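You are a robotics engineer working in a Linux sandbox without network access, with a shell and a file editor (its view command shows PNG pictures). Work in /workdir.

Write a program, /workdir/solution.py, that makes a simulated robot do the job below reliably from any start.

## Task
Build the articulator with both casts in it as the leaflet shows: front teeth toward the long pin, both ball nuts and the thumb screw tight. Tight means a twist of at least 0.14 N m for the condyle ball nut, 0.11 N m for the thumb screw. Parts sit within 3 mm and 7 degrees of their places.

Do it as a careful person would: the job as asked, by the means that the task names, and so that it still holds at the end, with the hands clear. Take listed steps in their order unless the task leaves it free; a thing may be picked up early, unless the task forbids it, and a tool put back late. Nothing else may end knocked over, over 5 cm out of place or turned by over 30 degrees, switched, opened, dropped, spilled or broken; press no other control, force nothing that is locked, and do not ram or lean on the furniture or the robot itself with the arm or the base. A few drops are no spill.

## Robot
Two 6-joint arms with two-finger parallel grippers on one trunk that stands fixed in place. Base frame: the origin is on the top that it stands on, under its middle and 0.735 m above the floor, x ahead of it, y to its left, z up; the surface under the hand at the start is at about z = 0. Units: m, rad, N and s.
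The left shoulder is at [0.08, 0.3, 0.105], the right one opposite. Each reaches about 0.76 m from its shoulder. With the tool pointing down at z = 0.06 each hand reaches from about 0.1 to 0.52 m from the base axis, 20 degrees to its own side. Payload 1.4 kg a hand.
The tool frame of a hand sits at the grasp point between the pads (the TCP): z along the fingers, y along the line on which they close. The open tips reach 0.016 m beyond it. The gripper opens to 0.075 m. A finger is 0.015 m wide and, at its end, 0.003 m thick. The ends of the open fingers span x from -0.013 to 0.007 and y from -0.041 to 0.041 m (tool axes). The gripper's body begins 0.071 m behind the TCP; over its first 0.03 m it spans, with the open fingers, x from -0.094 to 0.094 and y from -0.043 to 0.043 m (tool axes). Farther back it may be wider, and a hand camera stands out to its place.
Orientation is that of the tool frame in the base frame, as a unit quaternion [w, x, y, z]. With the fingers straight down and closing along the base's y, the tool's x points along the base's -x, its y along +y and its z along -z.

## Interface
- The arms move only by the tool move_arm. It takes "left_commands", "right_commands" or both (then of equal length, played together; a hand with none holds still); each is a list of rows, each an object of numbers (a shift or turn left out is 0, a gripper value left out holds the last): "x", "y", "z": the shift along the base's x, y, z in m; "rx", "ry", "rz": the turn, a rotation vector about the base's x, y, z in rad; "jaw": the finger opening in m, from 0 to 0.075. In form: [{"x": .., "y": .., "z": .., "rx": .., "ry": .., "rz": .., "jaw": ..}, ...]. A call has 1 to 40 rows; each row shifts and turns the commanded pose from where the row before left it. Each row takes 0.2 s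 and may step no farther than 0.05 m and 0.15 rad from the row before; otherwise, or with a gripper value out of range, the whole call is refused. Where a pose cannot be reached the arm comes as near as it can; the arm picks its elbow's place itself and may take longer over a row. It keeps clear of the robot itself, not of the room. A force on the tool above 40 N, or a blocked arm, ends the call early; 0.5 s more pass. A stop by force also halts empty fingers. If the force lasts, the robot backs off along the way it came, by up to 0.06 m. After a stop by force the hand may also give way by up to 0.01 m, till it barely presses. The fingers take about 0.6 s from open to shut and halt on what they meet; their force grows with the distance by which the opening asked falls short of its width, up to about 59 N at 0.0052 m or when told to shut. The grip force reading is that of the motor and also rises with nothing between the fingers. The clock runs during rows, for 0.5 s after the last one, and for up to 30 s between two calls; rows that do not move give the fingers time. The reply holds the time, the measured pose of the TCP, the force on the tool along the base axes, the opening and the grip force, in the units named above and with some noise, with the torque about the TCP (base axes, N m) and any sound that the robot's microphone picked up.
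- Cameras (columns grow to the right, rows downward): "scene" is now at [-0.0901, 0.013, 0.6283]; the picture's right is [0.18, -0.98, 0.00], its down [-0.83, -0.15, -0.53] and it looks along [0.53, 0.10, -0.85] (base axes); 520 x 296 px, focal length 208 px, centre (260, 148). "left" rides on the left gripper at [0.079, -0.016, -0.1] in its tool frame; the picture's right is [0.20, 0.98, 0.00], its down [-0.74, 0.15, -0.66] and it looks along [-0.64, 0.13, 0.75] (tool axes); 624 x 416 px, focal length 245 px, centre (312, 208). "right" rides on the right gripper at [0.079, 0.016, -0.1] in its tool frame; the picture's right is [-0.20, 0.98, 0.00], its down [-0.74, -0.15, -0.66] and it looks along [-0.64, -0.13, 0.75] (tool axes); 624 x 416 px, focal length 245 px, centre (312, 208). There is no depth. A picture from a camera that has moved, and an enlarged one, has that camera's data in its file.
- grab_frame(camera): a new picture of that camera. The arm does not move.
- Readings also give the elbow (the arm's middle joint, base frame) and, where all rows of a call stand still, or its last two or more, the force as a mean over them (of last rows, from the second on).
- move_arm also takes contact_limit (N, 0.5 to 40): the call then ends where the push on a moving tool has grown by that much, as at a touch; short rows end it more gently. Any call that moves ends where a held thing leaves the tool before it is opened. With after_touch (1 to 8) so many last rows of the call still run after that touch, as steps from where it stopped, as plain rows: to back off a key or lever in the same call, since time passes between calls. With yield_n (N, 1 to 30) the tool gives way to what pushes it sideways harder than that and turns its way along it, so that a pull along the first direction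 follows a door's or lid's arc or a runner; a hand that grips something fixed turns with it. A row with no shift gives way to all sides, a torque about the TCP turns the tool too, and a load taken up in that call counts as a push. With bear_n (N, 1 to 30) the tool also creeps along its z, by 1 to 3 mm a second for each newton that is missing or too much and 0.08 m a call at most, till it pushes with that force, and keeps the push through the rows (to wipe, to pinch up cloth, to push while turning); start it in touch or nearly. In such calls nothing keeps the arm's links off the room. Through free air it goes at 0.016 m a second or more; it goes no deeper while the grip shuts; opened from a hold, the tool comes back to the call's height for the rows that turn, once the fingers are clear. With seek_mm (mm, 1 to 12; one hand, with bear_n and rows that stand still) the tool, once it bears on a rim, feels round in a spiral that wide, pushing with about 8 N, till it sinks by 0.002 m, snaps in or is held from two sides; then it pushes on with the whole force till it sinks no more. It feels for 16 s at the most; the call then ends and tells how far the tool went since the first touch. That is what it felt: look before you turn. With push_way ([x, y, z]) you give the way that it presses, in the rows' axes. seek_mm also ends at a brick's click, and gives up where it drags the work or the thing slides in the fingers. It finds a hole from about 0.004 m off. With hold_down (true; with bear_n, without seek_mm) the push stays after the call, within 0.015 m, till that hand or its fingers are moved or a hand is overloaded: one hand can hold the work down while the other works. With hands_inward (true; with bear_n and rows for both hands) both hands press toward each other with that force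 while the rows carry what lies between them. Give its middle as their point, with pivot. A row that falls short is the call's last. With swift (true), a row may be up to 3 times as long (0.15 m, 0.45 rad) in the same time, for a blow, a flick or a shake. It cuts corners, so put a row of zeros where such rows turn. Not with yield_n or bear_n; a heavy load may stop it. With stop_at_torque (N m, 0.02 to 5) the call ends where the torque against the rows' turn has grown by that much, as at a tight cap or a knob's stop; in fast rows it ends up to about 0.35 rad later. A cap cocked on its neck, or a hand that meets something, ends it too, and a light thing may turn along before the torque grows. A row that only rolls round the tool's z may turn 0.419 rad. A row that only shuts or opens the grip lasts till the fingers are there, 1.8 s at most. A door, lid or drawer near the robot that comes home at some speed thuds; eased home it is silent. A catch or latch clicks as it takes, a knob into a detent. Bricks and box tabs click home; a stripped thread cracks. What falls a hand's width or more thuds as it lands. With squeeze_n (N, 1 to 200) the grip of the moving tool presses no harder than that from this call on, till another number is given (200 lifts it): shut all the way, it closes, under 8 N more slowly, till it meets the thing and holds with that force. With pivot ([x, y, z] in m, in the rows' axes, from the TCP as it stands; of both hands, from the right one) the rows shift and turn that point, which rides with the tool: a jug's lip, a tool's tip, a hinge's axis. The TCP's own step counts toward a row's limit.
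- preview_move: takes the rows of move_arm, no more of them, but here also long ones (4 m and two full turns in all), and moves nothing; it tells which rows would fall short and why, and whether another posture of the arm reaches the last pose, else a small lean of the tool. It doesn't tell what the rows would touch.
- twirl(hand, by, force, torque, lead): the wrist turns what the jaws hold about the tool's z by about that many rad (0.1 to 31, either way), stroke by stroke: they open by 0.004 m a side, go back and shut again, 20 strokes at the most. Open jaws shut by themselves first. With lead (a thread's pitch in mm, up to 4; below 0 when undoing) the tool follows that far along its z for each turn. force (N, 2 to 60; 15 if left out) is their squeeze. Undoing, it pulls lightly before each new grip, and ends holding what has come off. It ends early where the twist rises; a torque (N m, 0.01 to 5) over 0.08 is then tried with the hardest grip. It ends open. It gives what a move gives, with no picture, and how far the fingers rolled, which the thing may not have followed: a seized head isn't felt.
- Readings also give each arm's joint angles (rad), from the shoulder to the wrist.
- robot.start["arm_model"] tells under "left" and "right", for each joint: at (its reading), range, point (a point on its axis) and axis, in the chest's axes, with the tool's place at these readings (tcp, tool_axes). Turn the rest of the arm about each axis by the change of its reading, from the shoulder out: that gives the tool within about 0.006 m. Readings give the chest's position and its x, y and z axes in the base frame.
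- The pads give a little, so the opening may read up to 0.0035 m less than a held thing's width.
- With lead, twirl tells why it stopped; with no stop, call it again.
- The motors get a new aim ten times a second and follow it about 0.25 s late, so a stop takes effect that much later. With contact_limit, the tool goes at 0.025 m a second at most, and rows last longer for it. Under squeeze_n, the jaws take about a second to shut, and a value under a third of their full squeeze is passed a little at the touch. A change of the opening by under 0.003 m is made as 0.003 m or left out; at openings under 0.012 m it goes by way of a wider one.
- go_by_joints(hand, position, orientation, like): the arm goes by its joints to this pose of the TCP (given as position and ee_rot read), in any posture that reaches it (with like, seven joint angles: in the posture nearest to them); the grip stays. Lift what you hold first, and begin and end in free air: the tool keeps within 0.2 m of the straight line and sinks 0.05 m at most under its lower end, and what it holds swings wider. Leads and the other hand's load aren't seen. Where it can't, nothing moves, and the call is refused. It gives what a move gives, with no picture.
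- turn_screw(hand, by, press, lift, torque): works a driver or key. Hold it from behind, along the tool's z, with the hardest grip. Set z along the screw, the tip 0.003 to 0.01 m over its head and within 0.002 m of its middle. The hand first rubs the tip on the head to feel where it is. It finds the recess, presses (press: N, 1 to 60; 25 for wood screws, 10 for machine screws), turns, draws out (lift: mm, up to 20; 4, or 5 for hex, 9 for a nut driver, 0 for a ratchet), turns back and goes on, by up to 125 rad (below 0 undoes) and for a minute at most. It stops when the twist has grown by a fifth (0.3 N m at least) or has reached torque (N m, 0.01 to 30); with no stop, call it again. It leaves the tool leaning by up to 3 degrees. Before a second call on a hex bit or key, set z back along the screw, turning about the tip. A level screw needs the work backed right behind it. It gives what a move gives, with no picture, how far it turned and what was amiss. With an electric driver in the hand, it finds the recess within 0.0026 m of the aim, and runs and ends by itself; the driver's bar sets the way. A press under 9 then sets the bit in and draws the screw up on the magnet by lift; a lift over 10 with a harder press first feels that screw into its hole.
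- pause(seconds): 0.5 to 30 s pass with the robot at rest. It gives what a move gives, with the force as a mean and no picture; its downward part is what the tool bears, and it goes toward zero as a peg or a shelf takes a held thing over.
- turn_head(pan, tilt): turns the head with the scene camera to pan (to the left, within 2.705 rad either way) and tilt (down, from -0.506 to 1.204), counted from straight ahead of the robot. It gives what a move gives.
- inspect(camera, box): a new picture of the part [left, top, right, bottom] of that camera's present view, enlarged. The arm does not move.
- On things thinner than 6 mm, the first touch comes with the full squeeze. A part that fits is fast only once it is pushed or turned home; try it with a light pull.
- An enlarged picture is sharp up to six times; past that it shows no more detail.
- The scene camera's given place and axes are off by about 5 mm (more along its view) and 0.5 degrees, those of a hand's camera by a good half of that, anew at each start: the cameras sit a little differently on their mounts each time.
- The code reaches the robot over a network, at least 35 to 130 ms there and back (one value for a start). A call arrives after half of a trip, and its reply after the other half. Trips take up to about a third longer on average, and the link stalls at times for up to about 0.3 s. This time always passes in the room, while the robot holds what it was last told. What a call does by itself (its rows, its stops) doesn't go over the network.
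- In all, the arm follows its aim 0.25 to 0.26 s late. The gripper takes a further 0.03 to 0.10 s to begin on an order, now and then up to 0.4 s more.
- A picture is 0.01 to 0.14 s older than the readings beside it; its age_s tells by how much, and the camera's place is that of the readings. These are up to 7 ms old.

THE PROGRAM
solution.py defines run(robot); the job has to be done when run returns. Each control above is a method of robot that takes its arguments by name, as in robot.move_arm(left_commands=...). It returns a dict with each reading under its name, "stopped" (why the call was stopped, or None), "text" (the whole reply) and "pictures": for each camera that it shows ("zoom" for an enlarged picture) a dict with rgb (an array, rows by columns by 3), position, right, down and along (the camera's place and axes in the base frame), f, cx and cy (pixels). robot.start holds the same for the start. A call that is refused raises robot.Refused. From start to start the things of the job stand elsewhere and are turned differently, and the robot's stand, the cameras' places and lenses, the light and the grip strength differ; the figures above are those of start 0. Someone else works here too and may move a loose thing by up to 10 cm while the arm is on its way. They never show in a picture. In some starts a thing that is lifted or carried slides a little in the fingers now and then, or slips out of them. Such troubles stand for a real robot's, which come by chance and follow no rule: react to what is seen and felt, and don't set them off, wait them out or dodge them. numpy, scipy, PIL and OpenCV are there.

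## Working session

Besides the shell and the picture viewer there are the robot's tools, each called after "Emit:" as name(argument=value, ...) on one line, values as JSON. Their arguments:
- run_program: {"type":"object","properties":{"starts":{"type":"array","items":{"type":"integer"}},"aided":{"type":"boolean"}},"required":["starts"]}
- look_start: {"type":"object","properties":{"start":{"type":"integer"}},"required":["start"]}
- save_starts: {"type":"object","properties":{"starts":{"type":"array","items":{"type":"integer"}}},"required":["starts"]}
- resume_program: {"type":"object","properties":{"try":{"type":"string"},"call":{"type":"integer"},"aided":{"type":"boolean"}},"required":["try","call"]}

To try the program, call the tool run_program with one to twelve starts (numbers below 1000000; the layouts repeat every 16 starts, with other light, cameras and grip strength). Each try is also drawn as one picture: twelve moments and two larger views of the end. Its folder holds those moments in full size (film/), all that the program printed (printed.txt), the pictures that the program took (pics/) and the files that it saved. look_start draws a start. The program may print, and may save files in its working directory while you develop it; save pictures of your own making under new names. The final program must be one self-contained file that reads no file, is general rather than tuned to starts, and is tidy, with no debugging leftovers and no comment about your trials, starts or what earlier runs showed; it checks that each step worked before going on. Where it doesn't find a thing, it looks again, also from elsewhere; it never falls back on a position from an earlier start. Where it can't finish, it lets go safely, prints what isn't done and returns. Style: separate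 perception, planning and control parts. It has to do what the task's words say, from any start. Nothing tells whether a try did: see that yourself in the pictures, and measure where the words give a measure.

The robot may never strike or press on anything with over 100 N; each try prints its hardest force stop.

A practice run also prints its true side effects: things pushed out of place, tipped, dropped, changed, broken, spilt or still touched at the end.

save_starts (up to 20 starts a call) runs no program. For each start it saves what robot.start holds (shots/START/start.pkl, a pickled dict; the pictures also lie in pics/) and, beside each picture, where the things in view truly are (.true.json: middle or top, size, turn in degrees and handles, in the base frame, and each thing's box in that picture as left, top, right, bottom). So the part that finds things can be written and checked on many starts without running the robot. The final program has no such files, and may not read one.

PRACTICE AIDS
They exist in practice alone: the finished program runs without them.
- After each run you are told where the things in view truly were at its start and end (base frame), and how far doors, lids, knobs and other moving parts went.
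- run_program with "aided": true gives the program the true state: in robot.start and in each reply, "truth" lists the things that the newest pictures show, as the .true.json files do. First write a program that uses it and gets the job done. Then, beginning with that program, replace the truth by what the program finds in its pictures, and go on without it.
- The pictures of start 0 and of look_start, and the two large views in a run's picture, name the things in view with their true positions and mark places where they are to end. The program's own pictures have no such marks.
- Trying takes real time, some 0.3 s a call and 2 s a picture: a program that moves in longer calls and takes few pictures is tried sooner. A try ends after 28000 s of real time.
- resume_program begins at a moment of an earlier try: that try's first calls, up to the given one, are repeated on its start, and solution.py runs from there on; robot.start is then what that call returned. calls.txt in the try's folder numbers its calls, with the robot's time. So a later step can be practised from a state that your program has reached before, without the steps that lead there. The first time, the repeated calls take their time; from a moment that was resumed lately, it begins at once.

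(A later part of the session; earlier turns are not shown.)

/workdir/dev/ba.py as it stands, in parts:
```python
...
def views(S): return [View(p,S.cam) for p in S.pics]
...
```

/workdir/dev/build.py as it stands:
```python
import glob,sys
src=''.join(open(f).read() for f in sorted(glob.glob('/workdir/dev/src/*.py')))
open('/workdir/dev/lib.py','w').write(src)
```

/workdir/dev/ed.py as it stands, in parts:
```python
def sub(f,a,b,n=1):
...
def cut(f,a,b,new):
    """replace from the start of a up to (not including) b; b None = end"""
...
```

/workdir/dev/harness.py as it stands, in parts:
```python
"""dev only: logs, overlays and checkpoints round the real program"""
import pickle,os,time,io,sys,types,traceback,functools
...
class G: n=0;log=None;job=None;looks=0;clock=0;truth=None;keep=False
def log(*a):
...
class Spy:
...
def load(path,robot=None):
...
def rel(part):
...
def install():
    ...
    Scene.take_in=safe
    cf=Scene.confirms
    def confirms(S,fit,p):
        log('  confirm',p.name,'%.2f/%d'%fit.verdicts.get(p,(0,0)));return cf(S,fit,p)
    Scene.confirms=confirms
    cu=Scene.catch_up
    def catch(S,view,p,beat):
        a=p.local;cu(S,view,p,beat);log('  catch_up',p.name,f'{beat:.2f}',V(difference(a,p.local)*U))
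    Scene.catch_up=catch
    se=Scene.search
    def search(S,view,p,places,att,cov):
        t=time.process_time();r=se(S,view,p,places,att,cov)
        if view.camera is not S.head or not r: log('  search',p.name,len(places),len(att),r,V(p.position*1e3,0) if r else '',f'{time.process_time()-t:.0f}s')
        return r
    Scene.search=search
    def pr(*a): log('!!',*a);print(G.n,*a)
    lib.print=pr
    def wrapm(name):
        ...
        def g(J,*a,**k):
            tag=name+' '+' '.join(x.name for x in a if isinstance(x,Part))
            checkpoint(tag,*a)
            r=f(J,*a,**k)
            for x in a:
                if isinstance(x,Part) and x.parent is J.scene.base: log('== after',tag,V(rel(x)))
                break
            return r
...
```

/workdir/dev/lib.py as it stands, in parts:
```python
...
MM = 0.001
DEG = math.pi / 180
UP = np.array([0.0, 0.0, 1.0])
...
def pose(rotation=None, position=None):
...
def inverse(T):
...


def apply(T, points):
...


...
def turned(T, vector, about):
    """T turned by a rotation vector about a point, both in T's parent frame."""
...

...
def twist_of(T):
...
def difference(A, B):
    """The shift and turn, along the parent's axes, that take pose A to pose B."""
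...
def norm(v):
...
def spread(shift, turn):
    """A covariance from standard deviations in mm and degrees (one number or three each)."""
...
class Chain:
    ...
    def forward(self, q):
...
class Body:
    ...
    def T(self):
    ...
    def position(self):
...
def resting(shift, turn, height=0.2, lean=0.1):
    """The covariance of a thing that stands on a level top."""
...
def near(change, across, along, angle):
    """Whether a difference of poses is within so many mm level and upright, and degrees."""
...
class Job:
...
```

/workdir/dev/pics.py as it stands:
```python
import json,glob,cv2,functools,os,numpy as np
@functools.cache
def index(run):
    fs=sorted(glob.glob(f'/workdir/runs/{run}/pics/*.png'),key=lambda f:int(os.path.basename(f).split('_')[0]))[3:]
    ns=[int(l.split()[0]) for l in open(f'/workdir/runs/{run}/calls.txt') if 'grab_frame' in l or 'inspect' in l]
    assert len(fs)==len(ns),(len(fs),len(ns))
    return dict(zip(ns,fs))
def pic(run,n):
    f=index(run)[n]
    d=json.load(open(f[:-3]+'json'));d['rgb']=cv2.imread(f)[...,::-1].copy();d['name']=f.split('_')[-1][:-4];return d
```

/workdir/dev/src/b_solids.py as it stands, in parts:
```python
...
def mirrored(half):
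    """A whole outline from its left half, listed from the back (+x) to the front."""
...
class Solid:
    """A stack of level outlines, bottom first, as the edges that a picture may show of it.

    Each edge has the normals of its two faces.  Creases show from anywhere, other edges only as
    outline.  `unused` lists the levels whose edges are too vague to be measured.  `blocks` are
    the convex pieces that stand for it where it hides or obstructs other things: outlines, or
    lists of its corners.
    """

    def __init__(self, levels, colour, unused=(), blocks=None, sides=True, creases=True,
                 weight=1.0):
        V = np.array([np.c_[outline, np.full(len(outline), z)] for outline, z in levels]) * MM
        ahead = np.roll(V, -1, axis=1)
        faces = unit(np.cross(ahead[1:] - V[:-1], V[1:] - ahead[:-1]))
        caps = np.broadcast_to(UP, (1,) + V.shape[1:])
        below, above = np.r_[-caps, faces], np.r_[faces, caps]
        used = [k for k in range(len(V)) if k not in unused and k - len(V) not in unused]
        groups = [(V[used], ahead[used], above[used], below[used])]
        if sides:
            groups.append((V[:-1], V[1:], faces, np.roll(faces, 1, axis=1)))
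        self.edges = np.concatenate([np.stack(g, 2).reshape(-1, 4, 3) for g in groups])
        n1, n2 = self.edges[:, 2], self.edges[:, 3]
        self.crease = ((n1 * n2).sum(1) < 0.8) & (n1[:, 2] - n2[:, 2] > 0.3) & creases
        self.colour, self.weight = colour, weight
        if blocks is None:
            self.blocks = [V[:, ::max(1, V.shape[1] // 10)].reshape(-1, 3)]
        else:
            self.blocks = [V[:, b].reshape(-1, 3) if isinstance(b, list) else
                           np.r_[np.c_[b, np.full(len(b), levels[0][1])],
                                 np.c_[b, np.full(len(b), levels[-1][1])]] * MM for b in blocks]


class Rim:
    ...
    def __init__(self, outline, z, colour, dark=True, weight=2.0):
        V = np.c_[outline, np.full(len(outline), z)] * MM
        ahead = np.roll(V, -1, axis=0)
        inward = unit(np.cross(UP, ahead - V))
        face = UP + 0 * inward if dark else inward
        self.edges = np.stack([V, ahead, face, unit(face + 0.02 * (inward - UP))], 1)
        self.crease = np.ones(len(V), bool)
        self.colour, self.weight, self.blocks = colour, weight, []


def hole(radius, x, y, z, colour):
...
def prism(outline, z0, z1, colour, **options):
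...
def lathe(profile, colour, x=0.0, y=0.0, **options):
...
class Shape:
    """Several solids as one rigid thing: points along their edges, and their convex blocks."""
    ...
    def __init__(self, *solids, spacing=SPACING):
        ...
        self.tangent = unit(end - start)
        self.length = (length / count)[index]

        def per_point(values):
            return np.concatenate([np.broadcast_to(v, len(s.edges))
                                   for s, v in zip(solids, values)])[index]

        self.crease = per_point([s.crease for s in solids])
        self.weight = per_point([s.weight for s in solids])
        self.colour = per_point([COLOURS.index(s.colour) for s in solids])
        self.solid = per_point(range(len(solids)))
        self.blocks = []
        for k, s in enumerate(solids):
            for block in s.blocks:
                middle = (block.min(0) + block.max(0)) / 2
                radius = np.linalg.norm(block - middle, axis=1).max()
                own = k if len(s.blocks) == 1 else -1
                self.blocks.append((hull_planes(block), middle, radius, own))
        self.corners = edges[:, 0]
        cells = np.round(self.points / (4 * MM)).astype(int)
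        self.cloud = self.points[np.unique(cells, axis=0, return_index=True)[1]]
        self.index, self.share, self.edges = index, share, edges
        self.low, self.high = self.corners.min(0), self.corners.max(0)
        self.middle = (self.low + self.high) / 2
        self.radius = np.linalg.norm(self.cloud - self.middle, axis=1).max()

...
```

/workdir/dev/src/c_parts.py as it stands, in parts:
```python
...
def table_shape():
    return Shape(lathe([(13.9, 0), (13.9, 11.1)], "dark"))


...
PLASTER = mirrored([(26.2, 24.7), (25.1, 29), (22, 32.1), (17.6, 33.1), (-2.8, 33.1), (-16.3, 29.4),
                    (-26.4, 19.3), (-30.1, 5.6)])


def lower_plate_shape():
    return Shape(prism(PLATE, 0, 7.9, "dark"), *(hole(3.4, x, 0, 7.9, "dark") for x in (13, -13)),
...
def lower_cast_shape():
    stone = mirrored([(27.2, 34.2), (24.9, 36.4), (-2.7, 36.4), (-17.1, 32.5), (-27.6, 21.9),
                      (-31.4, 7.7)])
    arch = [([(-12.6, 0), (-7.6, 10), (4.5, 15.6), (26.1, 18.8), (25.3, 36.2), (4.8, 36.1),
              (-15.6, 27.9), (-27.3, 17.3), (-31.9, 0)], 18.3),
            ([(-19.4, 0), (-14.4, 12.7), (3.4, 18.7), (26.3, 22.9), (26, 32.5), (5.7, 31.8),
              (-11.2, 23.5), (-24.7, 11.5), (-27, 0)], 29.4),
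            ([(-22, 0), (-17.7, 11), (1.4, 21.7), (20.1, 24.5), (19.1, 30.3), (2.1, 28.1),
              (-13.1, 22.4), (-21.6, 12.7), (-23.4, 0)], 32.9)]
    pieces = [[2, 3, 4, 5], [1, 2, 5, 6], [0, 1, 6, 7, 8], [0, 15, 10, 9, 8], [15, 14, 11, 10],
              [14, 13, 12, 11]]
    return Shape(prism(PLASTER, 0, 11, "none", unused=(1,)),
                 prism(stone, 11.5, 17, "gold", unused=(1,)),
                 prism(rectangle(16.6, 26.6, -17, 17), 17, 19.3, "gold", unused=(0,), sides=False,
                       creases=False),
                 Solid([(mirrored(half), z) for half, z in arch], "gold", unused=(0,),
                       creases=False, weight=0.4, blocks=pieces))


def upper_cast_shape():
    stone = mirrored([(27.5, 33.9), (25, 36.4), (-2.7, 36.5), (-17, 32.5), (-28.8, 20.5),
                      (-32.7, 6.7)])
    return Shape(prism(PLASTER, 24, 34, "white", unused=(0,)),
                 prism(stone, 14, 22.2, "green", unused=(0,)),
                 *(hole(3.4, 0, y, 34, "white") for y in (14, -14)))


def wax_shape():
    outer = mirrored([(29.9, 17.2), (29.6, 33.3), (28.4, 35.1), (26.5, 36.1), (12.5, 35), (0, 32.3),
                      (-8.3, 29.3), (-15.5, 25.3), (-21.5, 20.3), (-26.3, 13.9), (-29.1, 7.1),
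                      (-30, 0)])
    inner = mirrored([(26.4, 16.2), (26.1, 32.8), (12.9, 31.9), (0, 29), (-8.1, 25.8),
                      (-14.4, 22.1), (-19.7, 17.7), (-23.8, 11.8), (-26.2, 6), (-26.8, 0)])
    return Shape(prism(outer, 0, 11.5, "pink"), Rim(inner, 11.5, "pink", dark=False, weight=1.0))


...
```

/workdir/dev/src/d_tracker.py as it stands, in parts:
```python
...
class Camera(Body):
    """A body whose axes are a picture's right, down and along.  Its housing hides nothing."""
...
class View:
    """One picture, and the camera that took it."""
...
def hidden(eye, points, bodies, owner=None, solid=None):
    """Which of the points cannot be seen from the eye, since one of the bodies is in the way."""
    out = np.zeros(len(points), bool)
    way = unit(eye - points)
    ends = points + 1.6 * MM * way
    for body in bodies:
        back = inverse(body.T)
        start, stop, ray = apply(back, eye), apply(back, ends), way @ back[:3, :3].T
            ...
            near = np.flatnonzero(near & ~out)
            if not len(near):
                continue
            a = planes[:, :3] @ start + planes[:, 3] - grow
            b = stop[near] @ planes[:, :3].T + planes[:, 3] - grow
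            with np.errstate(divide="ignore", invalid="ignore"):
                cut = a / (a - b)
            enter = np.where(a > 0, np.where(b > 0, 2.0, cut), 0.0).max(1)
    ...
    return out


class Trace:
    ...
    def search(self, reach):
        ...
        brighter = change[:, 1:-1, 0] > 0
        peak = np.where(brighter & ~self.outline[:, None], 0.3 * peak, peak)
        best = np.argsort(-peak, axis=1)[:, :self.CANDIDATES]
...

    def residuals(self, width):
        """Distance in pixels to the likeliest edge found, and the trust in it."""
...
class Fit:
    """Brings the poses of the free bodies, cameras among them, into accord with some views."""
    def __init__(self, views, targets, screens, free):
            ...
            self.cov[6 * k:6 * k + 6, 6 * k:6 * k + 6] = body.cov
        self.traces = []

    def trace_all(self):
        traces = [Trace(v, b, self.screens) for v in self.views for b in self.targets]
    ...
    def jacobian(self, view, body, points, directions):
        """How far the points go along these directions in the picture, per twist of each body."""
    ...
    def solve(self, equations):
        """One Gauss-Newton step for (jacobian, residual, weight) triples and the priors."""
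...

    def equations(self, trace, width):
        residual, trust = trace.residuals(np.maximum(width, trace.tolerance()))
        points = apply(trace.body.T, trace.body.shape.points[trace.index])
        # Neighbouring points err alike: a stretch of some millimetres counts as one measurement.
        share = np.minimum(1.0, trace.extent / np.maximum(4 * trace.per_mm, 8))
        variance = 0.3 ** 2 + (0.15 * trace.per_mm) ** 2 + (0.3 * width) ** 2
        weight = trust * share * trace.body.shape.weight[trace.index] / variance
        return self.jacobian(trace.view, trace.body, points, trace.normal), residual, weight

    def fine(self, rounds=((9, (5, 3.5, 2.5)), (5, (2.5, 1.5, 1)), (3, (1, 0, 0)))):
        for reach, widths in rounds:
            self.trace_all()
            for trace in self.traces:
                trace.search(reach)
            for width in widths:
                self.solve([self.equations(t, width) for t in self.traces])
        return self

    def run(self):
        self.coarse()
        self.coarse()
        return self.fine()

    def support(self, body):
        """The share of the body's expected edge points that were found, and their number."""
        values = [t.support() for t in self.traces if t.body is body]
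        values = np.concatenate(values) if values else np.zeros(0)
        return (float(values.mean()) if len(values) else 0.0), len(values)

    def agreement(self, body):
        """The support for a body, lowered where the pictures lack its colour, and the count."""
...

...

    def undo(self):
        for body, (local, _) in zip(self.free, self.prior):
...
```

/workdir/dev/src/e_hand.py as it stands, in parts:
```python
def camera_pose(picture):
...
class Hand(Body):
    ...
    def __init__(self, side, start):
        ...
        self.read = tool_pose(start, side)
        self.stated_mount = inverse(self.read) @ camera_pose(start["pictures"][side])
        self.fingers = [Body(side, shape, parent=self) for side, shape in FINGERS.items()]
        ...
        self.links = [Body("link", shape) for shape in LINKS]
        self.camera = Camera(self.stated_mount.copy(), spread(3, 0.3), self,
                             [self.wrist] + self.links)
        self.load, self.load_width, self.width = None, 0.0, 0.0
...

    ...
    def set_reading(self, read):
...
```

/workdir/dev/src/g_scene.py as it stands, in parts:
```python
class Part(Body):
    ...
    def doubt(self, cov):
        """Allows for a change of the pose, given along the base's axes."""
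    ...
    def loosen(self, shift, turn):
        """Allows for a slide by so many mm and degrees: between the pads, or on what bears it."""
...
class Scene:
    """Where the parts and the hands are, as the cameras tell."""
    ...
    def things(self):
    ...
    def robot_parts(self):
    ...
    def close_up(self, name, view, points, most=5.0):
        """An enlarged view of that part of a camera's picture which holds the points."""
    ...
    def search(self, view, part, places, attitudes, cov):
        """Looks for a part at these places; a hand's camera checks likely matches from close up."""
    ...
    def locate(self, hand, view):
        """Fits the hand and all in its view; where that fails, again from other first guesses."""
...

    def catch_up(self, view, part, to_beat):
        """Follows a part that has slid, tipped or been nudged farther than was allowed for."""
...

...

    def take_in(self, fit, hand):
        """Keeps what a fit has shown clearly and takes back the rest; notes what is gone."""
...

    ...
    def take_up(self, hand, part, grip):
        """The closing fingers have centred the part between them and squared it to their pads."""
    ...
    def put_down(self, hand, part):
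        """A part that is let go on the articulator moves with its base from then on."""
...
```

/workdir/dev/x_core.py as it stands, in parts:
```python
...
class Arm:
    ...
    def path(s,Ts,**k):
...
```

View /tmp/o.jpg

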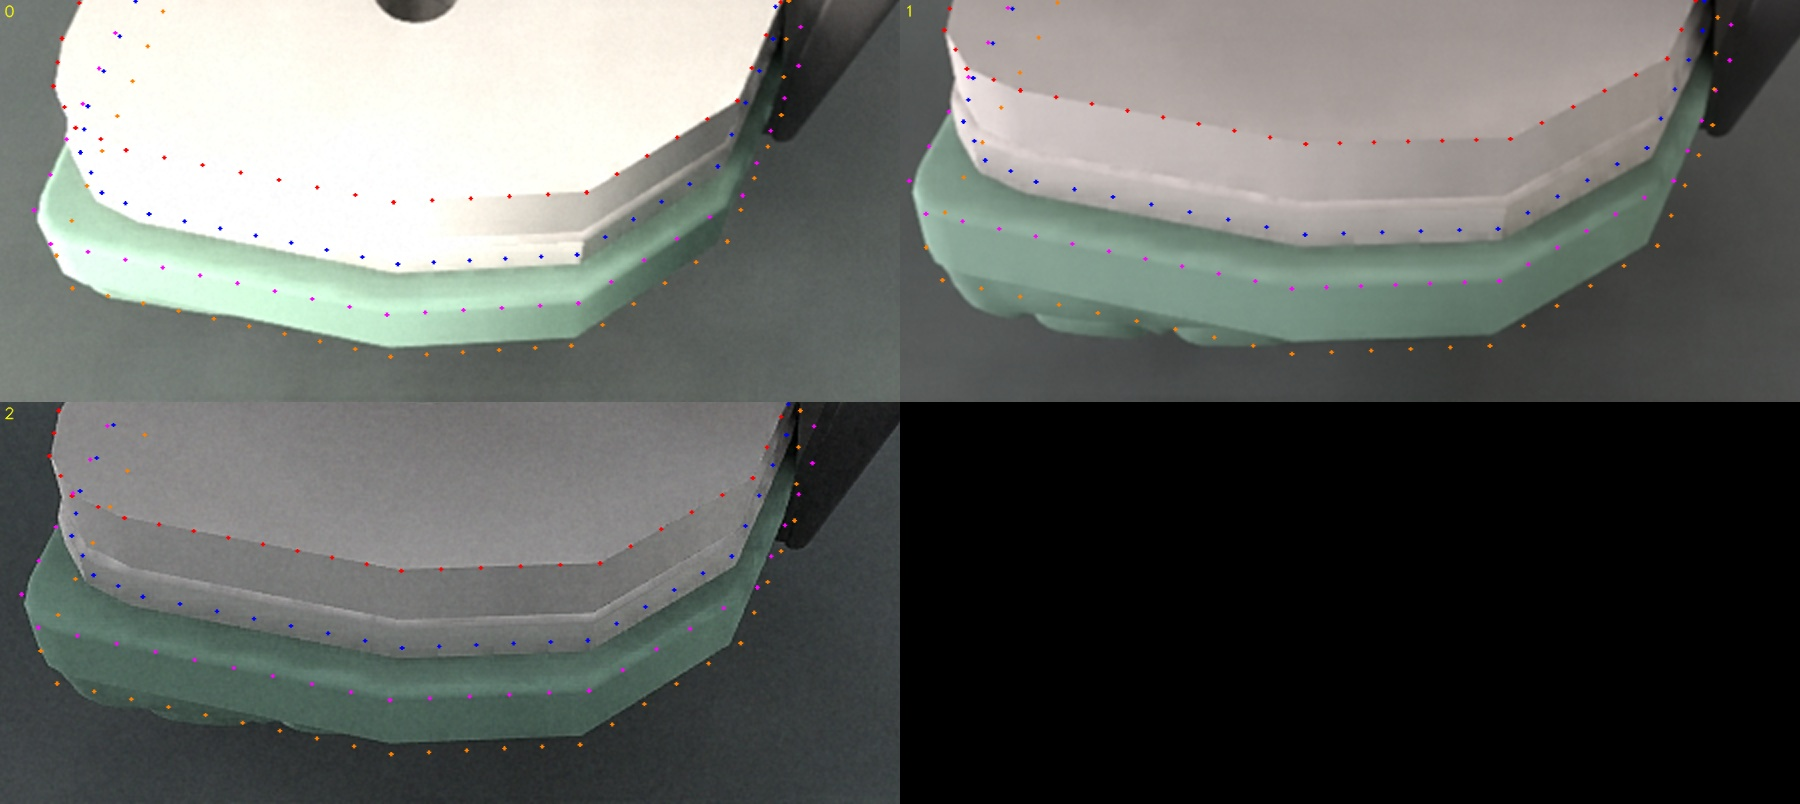

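```bash
cd /workdir/dev; export OMP_NUM_THREADS=1 OPENBLAS_NUM_THREADS=1; cp -r src src_019; cat > /tmp/e.py <<'E'
import sys; sys.path.insert(0,'/workdir/dev')
from ed import *
f='src/c_parts.py'
sub(f,'''                    (-26.4, 19.3), (-30.1, 5.6)])
''','''                    (-26.4, 19.3), (-30.1, 5.6)])
STONE = mirrored([(27.2, 34.2), (24.9, 36.4), (-2.7, 36.4), (-17.1, 32.5), (-27.6, 21.9),
                  (-31.4, 7.7)])
''')
sub(f,'''    stone = mirrored([(27.2, 34.2), (24.9, 36.4), (-2.7, 36.4), (-17.1, 32.5), (-27.6, 21.9),
                      (-31.4, 7.7)])
''','')
sub(f,'prism(stone, 11.5','prism(STONE, 11.5')
cut(f,'def upper_cast_shape','def wax_shape','''def upper_cast_shape():
    return Shape(prism(PLASTER, 27.5, 34, "white", unused=(0,), shaded=False),
                 prism(1.015 * PLASTER, 23.2, 27, "white", unused=(1,), weight=0.5),
                 prism(STONE, 15.6, 22.4, "green", creases=False, weight=0.5),
                 *(hole(3.4, 0, y, 34, "white") for y in (14, -14)))


''')
sub(f,'lathe([(13.9, 0), (13.9, 11.1)], "dark")','lathe([(13.9, 0), (13.9, 11.1)], "dark", shaded=False)')
f='src/b_solids.py'
sub(f,'''    outline.  `unused` lists the levels whose edges are too vague to be measured.  `blocks` are
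    the convex pieces that stand for it where it hides or obstructs other things: outlines, or
    lists of its corners.''','''    outline; if it is `shaded`, its sides look darker than its top.  `unused` lists the levels
    whose edges are too vague to be measured.  `blocks` are the convex pieces that stand for it
    where it hides or obstructs other things: outlines, or lists of its corners.''')
sub(f,'''                 weight=1.0):
        V =''','''                 shaded=True, weight=1.0):
        V =''')
sub(f,'self.colour, self.weight = colour, weight','self.colour, self.weight, self.shaded = colour, weight, shaded')
sub(f,'self.colour, self.weight, self.blocks = colour, weight, []','self.colour, self.weight, self.shaded, self.blocks = colour, weight, True, []')
sub(f,'''        self.weight = per_point''','''        self.shaded = per_point([s.shaded for s in solids])
        self.weight = per_point''')
sub(f,'''        self.index, self.share, self.edges = index, share, edges
''','')
f='src/d_tracker.py'
sub(f,'''            if not len(near):
                continue
            a = planes[:, :3] @ start + planes[:, 3] - grow
''','''            a = planes[:, :3] @ start + planes[:, 3] - grow
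            if not len(near) or a.max() < 0:
                continue
''')
sub(f,'''        peak = np.where(brighter & ~self.outline[:, None], 0.3 * peak, peak)''','''        shaded = self.body.shape.shaded[self.index] & ~self.outline
        peak = np.where(brighter & shaded[:, None], 0.3 * peak, peak)''')
sub(f,'''        self.traces = []

''','''        self.traces, self.fitted = [], []

''')
cut(f,'    def equations(','    def run(self)','''    def equations(self, trace, width):
        body, tolerance = trace.body, np.maximum(width, trace.tolerance())
        residual, trust = trace.residuals(tolerance)
        J = self.jacobian(trace.view, body, apply(body.T, body.shape.points[trace.index]),
                          trace.normal)
        if body in self.free:
            # A match that is coarser than what is known of a body may not move it.
            own = J[:, 6 * self.free.index(body):][:, :6]
            own *= 2 * math.sqrt(((own @ body.cov) * own).sum(1).max()) > tolerance.mean()
        # Neighbouring points err alike: a stretch of some millimetres counts as one measurement.
        share = np.minimum(1.0, trace.extent / np.maximum(4 * trace.per_mm, 8))
        variance = 0.3 ** 2 + (0.15 * trace.per_mm) ** 2 + (0.3 * width) ** 2
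        return J, residual, trust * share * body.shape.weight[trace.index] / variance

    def fine(self):
        """Follows ever nearer edges; in a view that was fitted before, only the nearest."""
        for reach, widths in ((9, (5, 3.5, 2.5)), (5, (2.5, 1.5, 1)), (3, (1, 0, 0))):
            self.trace_all()
            for trace in self.traces:
                trace.search(3 if trace.view in self.fitted else reach)
            for width in widths:
                self.solve([self.equations(t, min(width, 1) if t.view in self.fitted else width)
                            for t in self.traces])
        self.fitted = list(self.views)
        return self

''')
sub(f,'''    def agreement(self, body):''','''    def evidence(self, body):
        """The support for a body's pose, where a crease that doesn't show tells little against it."""
        found, expected = 0.0, 5.0
        for trace in (t for t in self.traces if t.body is body):
            support = trace.support()
            weight = body.shape.weight[trace.index] * np.where(trace.outline, 1, 0.3 + 0.7 * support)
            found, expected = found + weight @ support, expected + weight.sum()
        return found / expected

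    def agreement(self, body):''')
sub(f,'''    def undo(self):''','''    def before(self, body):
        return self.prior[self.free.index(body)][0]

    def restart(self, body):
        """Takes a body's present pose and covariance as what was known beforehand."""
        self.prior[self.free.index(body)] = (body.local.copy(), np.linalg.inv(body.cov))

    def undo(self):''')
f='src/e_hand.py'
sub(f,'''self.camera = Camera(self.stated_mount.copy(), spread(3, 0.3), self,
                             [self.wrist] + self.links)''','''self.camera = Camera(self.stated_mount.copy(), spread(3, 0.3), self, self.links)''')
f='src/g_scene.py'
cut(f,'    def catch_up','    def take_in','''    def displacements(self, view, part, local):
        """Poses to which a part may have slid, tipped or been nudged from the given one."""
        held = isinstance(part.parent, Hand)
        axes = [[0, 1, 0]] if held else [UP] if part is self.base else np.eye(3)
        about = np.zeros(3) if held else apply(local, part.shape.middle)
        angles = (8, -8, 18, -18, 32, -32) if held else (10, -10)
        for turn in [np.zeros(3)] + [np.multiply(axis, a * DEG) for a in angles for axis in axes]:
            part.local, cov = turned(local, turn, about), part.cov
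            part.loosen(6, 10)
            Fit([view], [part], self.things() + self.robot_parts(), [part]).run()
            part.cov = cov
            yield part.local

    def catch_up(self, fit, part):
        """Gives a part the pose that a fit's sharpest view bears out best; tells if it has jumped.

        Where neither its pose before the fit nor that after it is borne out, others are tried.
        """
        before, middle = fit.before(part), pose(None, part.shape.middle)

        def judged(local, jumped):
            part.local = local
            trial = Fit(fit.views[-1:], [part], self.things() + self.robot_parts(), [part]).fine()
            change = difference(before @ middle, part.local @ middle)
            odds = 0.004 * (norm(change[:3]) / MM + norm(change[3:]) / DEG) + 0.04 * jumped
            evidence = trial.evidence(part)
            return (evidence - odds) * (evidence > self.CONFIRMED or not jumped), part.local, jumped

        rivals = [judged(local, False) for local in (part.local, before)]
        others = self.displacements(fit.views[0], part, before)
        while max(r[0] for r in rivals) < self.FOUND and (local := next(others, None)) is not None:
            rivals.append(judged(local, True))
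        _, part.local, jumped = max(rivals, key=lambda r: r[0])
        if jumped:
            part.loosen(1.5, 2.5)
            fit.restart(part)
        return jumped

    def look(self, hand, part=None, detail=None, overhead=False):
        """Brings the hand and all that its camera shows up to date.

        Of the part, or of the points that `detail` gives, an enlarged picture is taken too, and
        with `overhead` one more by the scene camera, which sees them from another side.
        """
        picture = self.robot.grab_frame(camera=hand.side)["pictures"][hand.side]
        hand.set_reading(camera_pose(picture) @ inverse(hand.stated_mount))
        view = View(picture, hand.camera)
        fit, base = self.locate(hand, view), self.base
        if fit.support(base)[1] >= 60 and fit.evidence(base) < 0.7 and self.catch_up(fit, base):
            fit.undo()
            fit = self.locate(hand, view)
        if part in self.things():
            points = (detail or part.cloud)()
            fit.views.append(self.close_up(hand.side, view, points, 4.0))
            self.catch_up(fit, part)
            if overhead:
                fit.views.append(self.close_up("scene", self.whole, points, 6.0))
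            fit.fine()
        self.take_in(fit, hand)
        return fit

''')
f='harness.py'
cut(f,'    def catch(S','    Scene.catch_up=','''    def catch(S,fit,p):
        a=fit.before(p);r=cu(S,fit,p)
        if r: log('  catch_up',p.name,V(difference(a,p.local)*U))
        return r
''')
E
python3 /tmp/e.py && python3 build.py; cat > replay.py <<'E'
"""replay.py run first last : perception only, on the recorded pictures"""
from harness import *
from pics import pic,index
import re
run,first,last=sys.argv[1],int(sys.argv[2]),int(sys.argv[3])
os.makedirs(f'/tmp/rp/{run}',exist_ok=True);os.chdir(f'/tmp/rp/{run}');open('log.txt','w')
class R:
    def grab_frame(s,camera): G.n=s.n;return {'pictures':{camera:pic(run,s.n)}}
    def inspect(s,camera,box): s.n+=1;G.n=s.n;return {'pictures':{'zoom':pic(run,s.n)}}
r=R();install()
L=[l.split() for l in open(f'/workdir/runs/{run}/log.txt') if l[0].isdigit()]
cks=[int(l[0]) for l in L if 'checkpoint' in l];first=min(c for c in cks if c>=first)
ck=lambda n:load(f'/workdir/runs/{run}/ck/{n:04d}.pkl',r)
J=G.job=ck(first)[0];S=J.scene
for h in S.hands: h.camera.housing=h.links
t0=time.time();ev={}
for l in L:
    n=int(l[0])
    if n<first or n>last: continue
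    if 'checkpoint' in l:
        phase=l[4];k=0;log(*l[2:])
        if phase in('recover','end'): break
        old,_,a=ck(n);part=S.parts[old.scene.parts.index(a[0])]
        nxt=ck(min([c for c in cks if c>n]))[0]
        for h,o in zip(S.hands,nxt.scene.hands): h.set_reading(o.read) if near(difference(o.read,o.chain.forward(Job.PARK[o.side])),30,30,10) else 0
    elif n==first: continue
    elif l[2]=='m':
        h=S.hands[any(x.startswith('r=') for x in l[3:5])];h.width=float(l[l.index('w')+1])*MM
        for f in h.fingers: f.local=pose(None,[0,f.name*h.width/2,0])
        if phase=='pick' and l[3].startswith('squeeze'): S.take_up(h,part,min(part.kind.grips,key=lambda g:abs(g.width-h.width)))
        if phase=='place' and h.load and h.width>h.load_width+4*MM: S.put_down(h,part)
    elif l[2]=='look':
        h=S.hands[l[3]=='r'];v=int(l[4]);r.n=n-v+1
        if phase=='place' and h.load: s=.5 if k else 1.5;part.loosen(s,1.6*s);S.base.loosen(.5,.3)
        if phase=='tighten': part.doubt(resting(0.2, 0.1, 1.0, 0.3));S.base.loosen(.7,.4)
        k+=1;fit=S.look(h,part if v>1 else None,overhead=v>2);ev.setdefault(part.name,[]).append((fit.support(part)[0],fit.evidence(part)))
        if phase!='pick' and not h.load: log('== after',part.name,V(rel(part)))
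print(run,n,f'{(time.time()-t0)/G.looks:.1f}s/look')
for p in S.parts:
    if p.name in ev: print(f'{p.name:14}',V(rel(p)),'support/evidence min',V(np.min(ev[p.name],0),2),'mean',V(np.mean(ev[p.name],0),2))
E
(python3 replay.py 019_start36 790 880; python3 replay.py 019_start33 552 572; python3 replay.py 019_start43 560 660) > /tmp/a.txt 2>&1 & (python3 replay.py 019_start37 740 860; python3 replay.py 019_start34 600 640) ; wait; cat /tmp/a.txt; grep -h -E 'catch|look' /tmp/rp/019_start43/log.txt | cut -c1-110 | tail -16;  grep -h -E 'catch|look' /tmp/rp/019_start36/log.txt | cut -c1-140
```

```text
019_start37 1809 0.7s/look
upper cast     [.7 .6 6.4 5.5 -2.0 1.2] support/evidence min [.87 .92] mean [.92 .94]
019_start34 630 0.6s/look
incisal table  [1.5 -.8 21.1 -1.7 -1.4 .0] support/evidence min [0.96 .94] mean [0.98 0.96]
019_start36 1703 0.7s/look
upper cast     [5.5 -2.6 5.6 6.4 -3.2 3.7] support/evidence min [.87 .93] mean [.89 .94]
019_start33 572 0.7s/look
incisal table  [-1.7 -4.0 20.6 -.3 -1.0 .0] support/evidence min [.94 .94] mean [0.98 0.96]
019_start43 710 0.6s/look
incisal table  [-.3 1.8 11.7 37.4 7.0 .0] support/evidence min [.95 .93] mean [0.97 0.95]
588 0s   look l 3 0.94 [-1.5 -1.5 -.9] load 0.97/143 mv 0.2,0.3 seat [-3.3 -.7 19.7 .3 -.1 .0] 
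594 0s   look l 3 0.94 [.3 -.0 .0] load 0.95/146 mv 0.1,0.1 seat [1.4 .3 10.0 .2 -.4 .0] 
598 0s   look l 3 0.94 [.1 .5 .0] load 0.96/150 mv 0.1,0.2 seat [1.0 .2 11.3 .2 -.3 .0] 
604 0s   look l 3 0.96 [1.0 -1.0 -.9] load 0.95/189 mv 0.3,0.5 seat [.6 1.1 15.4 35.9 10.2 .0] 
610 0s   look l 3 0.96 [.1 -.0 -.2] load 0.96/194 mv 0.4,0.2 seat [-1.0 3.2 13.5 37.3 9.6 .0] 
614 0s   look l 3 0.95 [-.2 -.3 .8] load 0.97/194 mv 0.1,0.1 seat [-.5 2.5 12.3 37.2 8.7 .0] 
620 0s   look l 3 0.95 [.1 .0 -.3] load 0.97/194 mv 0.0,0.1 seat [-.6 2.7 12.4 37.3 8.9 .0] 
624 0s   look l 3 0.95 [.0 -.2 .1] load 0.97/195 mv 0.1,0.1 seat [-.2 2.1 12.0 37.5 7.8 .0] 
628 0s   look l 3 0.96 [-.1 -.3 -.0] load 0.97/194 mv 0.1,0.3 seat [.3 1.6 11.4 37.5 7.7 .0] 
634 0s   look l 3 0.95 [-.1 .2 .0] load 0.97/193 mv 0.1,0.1 seat [-.5 2.6 13.7 37.2 7.7 .0] 
639 0s   look l 3 0.95 [.4 .2 -.3] load 0.97/192 mv 0.2,0.3 seat [.2 2.6 12.3 37.8 7.7 .0] 
643 0s   look l 3 0.96 [.2 .6 -.2] load 0.96/192 mv 0.1,0.4 seat [-.1 3.5 13.2 38.1 8.2 .0] 
647 0s   look l 3 0.95 [-.1 -.1 .4] load 0.96/193 mv 0.2,0.2 seat [-.3 3.3 13.1 38.0 7.4 .0] 
651 0s   look l 3 0.95 [-.2 -.2 .1] load 0.97/195 mv 0.1,0.3 seat [-.3 2.8 12.5 37.4 7.2 .0] 
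656 0s   look l 3 0.96 [.3 .3 -.3] load 0.97/196 mv 0.0,0.5 seat [-.6 3.3 13.6 37.6 7.7 .0] 
660 0s   look l 3 0.95 [-.1 -.3 .3] load 0.98/193 mv 0.0,0.1 seat [-.3 1.8 11.7 37.4 7.0 .0] 
817 0s   look l 2 0.82 [-.7 -.5 -.2]  {'cross bar': (0.45, 39), 'ball nut': (0.6, 61)} base [.6 -1.0 .7]
821 0s   look l 2 0.84 [.2 -.5 -.2]   base [.4 -1.4 .5]
825 0s   look l 2 0.86 [.1 -.0 .1]   base [.3 -1.7 .4]
829 0s   look l 2 0.84 [1.6 -2.5 .0] load 0.87/491 mv 0.5,0.4  base [.1 -2.1 .2]
833 0s   look l 3 0.95 [-.6 .0 -.2] load 0.87/582 mv 0.1,0.1 seat [-4.6 2.2 17.1 .4 .5 .3] 
839 0s   look l 3 0.95 [.5 -.6 -.3] load 0.93/587 mv 0.0,0.1 seat [-.4 -.9 7.7 4.7 -.2 1.4] 
845 0s   look l 3 0.96 [-.3 -.1 .2] load 0.89/589 mv 0.0,0.1 seat [.2 .7 8.4 5.8 -1.0 2.2] 
850 0s   look l 3 0.96 [-.1 -.3 -.1] load 0.88/601 mv 0.1,0.1 seat [-.1 .3 7.6 6.7 -1.2 2.8] 
854 0s   look l 3 0.92 [.2 .5 -.1] load 0.89/593 mv 0.1,0.1 seat [2.4 -1.9 5.2 6.0 -3.1 3.0] {'wax bite': (0.6, 321)}
860 0s   look l 3 0.96 [-.1 -.7 -.4] load 0.89/603 mv 0.1,0.1 seat [3.0 -1.9 8.5 7.1 -1.6 3.1] 
866 0s   look l 3 0.95 [.1 .6 .0] load 0.91/604 mv 0.0,0.0 seat [.8 -1.3 8.1 6.9 -1.6 2.6] 
870 0s   look l 3 0.95 [.1 -.3 .1] load 0.88/604 mv 0.0,0.1 seat [1.9 -2.0 7.8 6.7 -2.0 2.7] 
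874 0s   look l 3 0.94 [-.3 -.2 .2] load 0.92/597 mv 0.0,0.1 seat [4.2 -3.9 5.4 6.2 -3.4 2.6] 
878 0s   look l 3 0.94 [.1 .4 .0] load 0.89/604 mv 0.1,0.1 seat [5.5 -2.6 5.6 6.4 -3.2 3.7] {'wax bite': (0.56, 330)}
```

```bash
cd /workdir/dev; export OMP_NUM_THREADS=1 OPENBLAS_NUM_THREADS=1; (python3 replay.py 019_start39 0 9999; python3 replay.py 017_start19 0 9999 ) > /tmp/a.txt 2>&1 & (python3 replay.py 019_start47 0 9999;python3 replay.py 019_start42 0 9999) ; wait; cat /tmp/a.txt; grep  catch /tmp/rp/019_start{39,47,42}/log.txt /tmp/rp/017_start19/log.txt | cut -c9-110
```

```text
019_start47 183 0.6s/look
pillar         [.0 .0 .5 .1 .2 .0] support/evidence min [.89 .89] mean [0.96 .94]
pillar         [.4 .5 .6 -.0 .2 .0] support/evidence min [.89 .89] mean [0.96 .94]
cross bar      [-.1 .7 .2 -.0 -.8 .1] support/evidence min [0.97 0.96] mean [0.99 0.98]
ball nut       [-60.5 404.8 -82.5 -.1 .0 .0] support/evidence min [.01 .01] mean [.01 .01]
ball nut       [-60.5 240.0 -82.6 -.1 -.1 .0] support/evidence min [.01 .01] mean [.01 .01]
019_start42 1182 0.7s/look
pillar         [.4 -.4 -.7 -.1 .8 .0] support/evidence min [.91 .89] mean [0.96 .94]
pillar         [.5 -.5 -.7 -.6 .8 .0] support/evidence min [.91 .89] mean [0.96 .94]
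cross bar      [.4 .7 -.8 .0 .5 -.5] support/evidence min [0.98 0.97] mean [0.99 0.98]
ball nut       [-.2 -.0 -.4 -.2 .9 .0] support/evidence min [0.96 .95] mean [0.98 0.97]
ball nut       [.8 .3 -.8 -.2 .5 .0] support/evidence min [0.96 .95] mean [0.98 0.97]
incisal table  [-.4 .1 .2 .0 .5 .0] support/evidence min [.93 .93] mean [0.96 .95]
lower plate    [.6 1.1 .3 -.4 .3 .1] support/evidence min [0.95 0.96] mean [0.97 0.97]
lower cast     [-1.7 -1.0 -.3 -.3 .9 -2.2] support/evidence min [.91 .93] mean [.93 .94]
wax bite       [.5 .4 -.2 -.4 .3 -.3] support/evidence min [.91 .95] mean [.95 0.96]
upper cast     [.5 -.2 -.2 -.1 .5 -.9] support/evidence min [0.96 0.96] mean [0.97 0.97]
upper plate    [-.1 .6 -.1 -.0 .6 .9] support/evidence min [0.97 .92] mean [0.99 0.98]
upper arm      [-.3 .4 -.3 .0 -.2 -.7] support/evidence min [0.97 0.97] mean [0.98 0.98]
incisal pin    [.9 -.9 1.0 -.9 -.5 .0] support/evidence min [.92 .84] mean [0.97 0.95]
thumb screw    [.1 .7 .7 1.4 .2 .0] support/evidence min [.89 .90] mean [0.96 .95]
019_start39 1152 0.7s/look
pillar         [.4 .0 -.1 -.7 .6 .0] support/evidence min [.91 .89] mean [0.96 .94]
pillar         [.3 .6 -.9 -.6 .5 .0] support/evidence min [.91 .89] mean [0.96 .94]
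cross bar      [.1 -.0 -.2 -.7 -.1 -.5] support/evidence min [0.97 0.97] mean [0.98 0.97]
ball nut       [-.0 .1 .8 -1.1 -.2 .0] support/evidence min [.92 .91] mean [0.97 0.96]
ball nut       [.1 1.1 -1.0 -1.1 .3 .0] support/evidence min [.92 .91] mean [0.97 0.96]
incisal table  [-.6 -1.1 .2 -.6 .4 .0] support/evidence min [0.97 .95] mean [0.98 0.96]
lower plate    [.0 .6 .1 -1.2 .6 -.2] support/evidence min [.93 .94] mean [.95 0.95]
lower cast     [-.5 -2.1 .3 -.6 .8 .8] support/evidence min [.89 .91] mean [.91 .94]
wax bite       [.7 1.1 -1.0 -.5 .2 .1] support/evidence min [.83 .90] mean [.93 .95]
upper cast     [-1.3 -.7 .1 -.7 .4 -.5] support/evidence min [.87 .91] mean [.92 .94]
upper plate    [.2 .5 -.2 -1.0 .0 .5] support/evidence min [0.95 0.96] mean [0.98 0.98]
upper arm      [.5 .6 -.0 -.1 -.1 -.2] support/evidence min [0.95 .94] mean [0.97 0.97]
incisal pin    [-.6 -1.4 .8 .7 -.2 .0] support/evidence min [.93 .90] mean [.95 .94]
thumb screw    [-1.3 -.2 .4 .8 1.1 .0] support/evidence min [.91 .90] mean [0.96 .95]
Traceback (most recent call last):
  File "/workdir/dev/replay.py", line 36, in <module>
    k+=1;fit=S.look(h,part if v>1 else None,overhead=v>2);ev.setdefault(part.name,[]).append((fit.support(part)[0],fit.evidence(part)))
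             ~~~~~~^^^^^^^^^^^^^^^^^^^^^^^^^^^^^^^^^^^^^^
  File "/workdir/dev/lib.py", line 1452, in look
    picture = self.robot.grab_frame(camera=hand.side)["pictures"][hand.side]
              ~~~~~~~~~~~~~~~~~~~~~^^^^^^^^^^^^^^^^^^
  File "/workdir/dev/replay.py", line 8, in grab_frame
    def grab_frame(s,camera): G.n=s.n;return {'pictures':{camera:pic(run,s.n)}}
                                                                 ~~~^^^^^^^^^
  File "/workdir/dev/pics.py", line 9, in pic
    f=index(run)[n]
      ~~~~~^^^^^
  File "/workdir/dev/pics.py", line 6, in index
    assert len(fs)==len(ns),(len(fs),len(ns))
           ^^^^^^^^^^^^^^^^
AssertionError: (0, 518)
```

```bash
cd /workdir/dev; export OMP_NUM_THREADS=1 OPENBLAS_NUM_THREADS=1; cat > /tmp/t.py <<'E'
import sys; sys.path.insert(0,'/workdir/dev')
from harness import *
import glob
for r in (33,36,37,39,42,47):
    fs=sorted(glob.glob(f'/workdir/runs/019_start{r}/ck/*.pkl'))
    for f in (fs[0],fs[len(fs)//2],fs[-1]):
        J=load(f)[0];S=J.scene
        L=lambda b:V(np.r_[b.position[2]*1e3,np.cross(UP,b.T[:3,2])[:2]*57.3],2)
        print(r,f[-8:-4],'base',L(S.base),'board',L(S.board),'head',V(twist_of(S.head.local)*U))
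E
python3 /tmp/t.py
```

```text
33 0031 base [7.72 -.01 -.16] board [7.99 -.00 .00] head [.6 3.7 7.5 -.1 -.1 .1]
33 0863 base [7.83 -.04 .05] board [7.63 -.01 -.00] head [1.8 1.5 7.5 -.2 -.1 .4]
33 1421 base [8.19 .05 -.08] board [7.37 -.01 .02] head [3.0 3.9 7.0 -.1 -.2 .1]
36 0048 base [7.76 .04 -.08] board [8.01 .00 .00] head [-.5 1.3 -1.7 .3 .1 -.1]
36 0829 base [8.24 -.02 .03] board [7.54 -.04 .00] head [4.0 2.7 .3 .5 -.2 -.1]
36 1700 base [8.42 .09 -.05] board [7.65 .02 .03] head [3.8 .4 -1.6 .3 -.3 .0]
37 0024 base [7.92 -.03 -.01] board [8.02 .01 -.00] head [-1.0 -5.2 -10.1 .2 .1 -.2]
37 0869 base [7.90 .43 .43] board [7.62 .00 .01] head [-8.1 -1.0 -10.6 .4 .7 -.8]
37 1806 base [8.10 -.03 -.26] board [7.66 -.03 .02] head [4.3 -4.7 -9.8 .2 -.2 -.2]
39 0024 base [7.63 .09 .05] board [8.07 -.00 -.01] head [1.9 .2 -.9 .1 -.3 .3]
39 0668 base [7.88 .31 -.06] board [7.46 -.03 .01] head [2.4 -2.0 -.6 .0 -.3 .2]
39 1152 base [8.27 -.10 -.07] board [7.46 -.04 .01] head [5.1 -.5 -1.1 .1 -.5 .3]
42 0028 base [8.06 .15 .03] board [7.97 .00 .00] head [-1.6 -3.4 -1.9 -.3 .2 -.3]
42 0636 base [7.92 .01 .03] board [7.72 -.03 -.00] head [2.4 -4.1 -1.3 -.5 -.0 -.1]
42 1182 base [8.07 .18 -.03] board [7.51 -.01 .02] head [3.0 .3 .0 -.1 -.1 -.3]
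47 0036 base [7.92 .03 -.10] board [8.00 .00 .00] head [-.9 2.0 2.3 .1 .1 -.1]
47 0616 base [8.17 .09 .06] board [7.71 -.02 -.01] head [2.1 1.6 2.9 .1 -.1 -.0]
47 1100 base [8.21 .26 -.23] board [7.61 -.02 .00] head [3.1 3.0 -.3 .2 -.2 .1]
```

```bash
cd /workdir; grep -B3 -A9 -m1 'slipped' runs/019_start34/log.txt | cut -c1-170; for r in 36 47; do grep -B2 -A9 -m1 'not where' runs/019_start$r/log.txt | grep -v '  m ' | cut -c1-140; done
```

```text
117 148s   confirm pillar 0.95/303
118 150s    m squeeze=40.0 l=2 [.3 .1 .2 -.0 -.0 .0] F [1 1 1] T 0.0 w 18.0 36  
119 152s    m l=5 [-1.5 -1.1 -1.7 .0 .3 .1] F [-1 0 -2] T -0.05 w 3.7 0 stopped in row 5 (left hand): the held thing left the tool; the commanded pose is now the measured
119 152s !! Trying again: the pillar slipped out of the fingers.
119 152s == checkpoint recover 
120 153s    m l=2 [-.2 .4 -.3 -.0 .1 .1] F [-0 0 0] T 0.0 w 0.0 32  
121 154s    m r=2 [-.1 -.2 .0 .0 .0 -.0] F [-0 0 0] T -0.04 w 75.0 0  
121 154s == checkpoint pick pillar
122 156s    m l=9 [-1.0 -.5 -1.3 -.1 .2 -.1] F [-1 0 -1] T 0.04 w 75.0 0  
123 156s   look l 1 0.93 [-.4 .8 .1]  
124 156s   search pillar 34 1 True [354 424 10] 0s
124 156s   grasp left tilt 20 heading 21 width 20
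125 160s    m l=9 [1.2 .3 2.6 .4 -.4 -.1] F [-1 0 0] T 0.07 w 34.9 0  
204 231s   look l 2 0.84 [1.0 -.9 -.6]  {'cross bar': (0.1, 427)}
204 231s   confirm cross bar 0.10/427
204 231s !! Trying again: the cross bar is not where it was.
204 231s == checkpoint recover 
206 235s == checkpoint pick cross bar
208 238s   look l 1 0.87 [1.1 .5 -.4]  
210 238s   search cross bar 30 20 False  1s
211 238s   search cross bar 126 1 False  0s
183 232s   look l 2 0.73 [.7 -1.1 .8]  {'ball nut': (0.01, 244)}
183 232s   confirm ball nut 0.01/244
183 232s !! Trying again: the ball nut is not where it was.
183 232s == checkpoint recover 
185 235s == checkpoint pick ball nut
187 238s   look l 1 0.93 [-.7 .9 .7]  
188 238s   search ball nut 34 1 True [364 406 8] 0s
188 238s   grasp left tilt 20 heading 19 width 20
```

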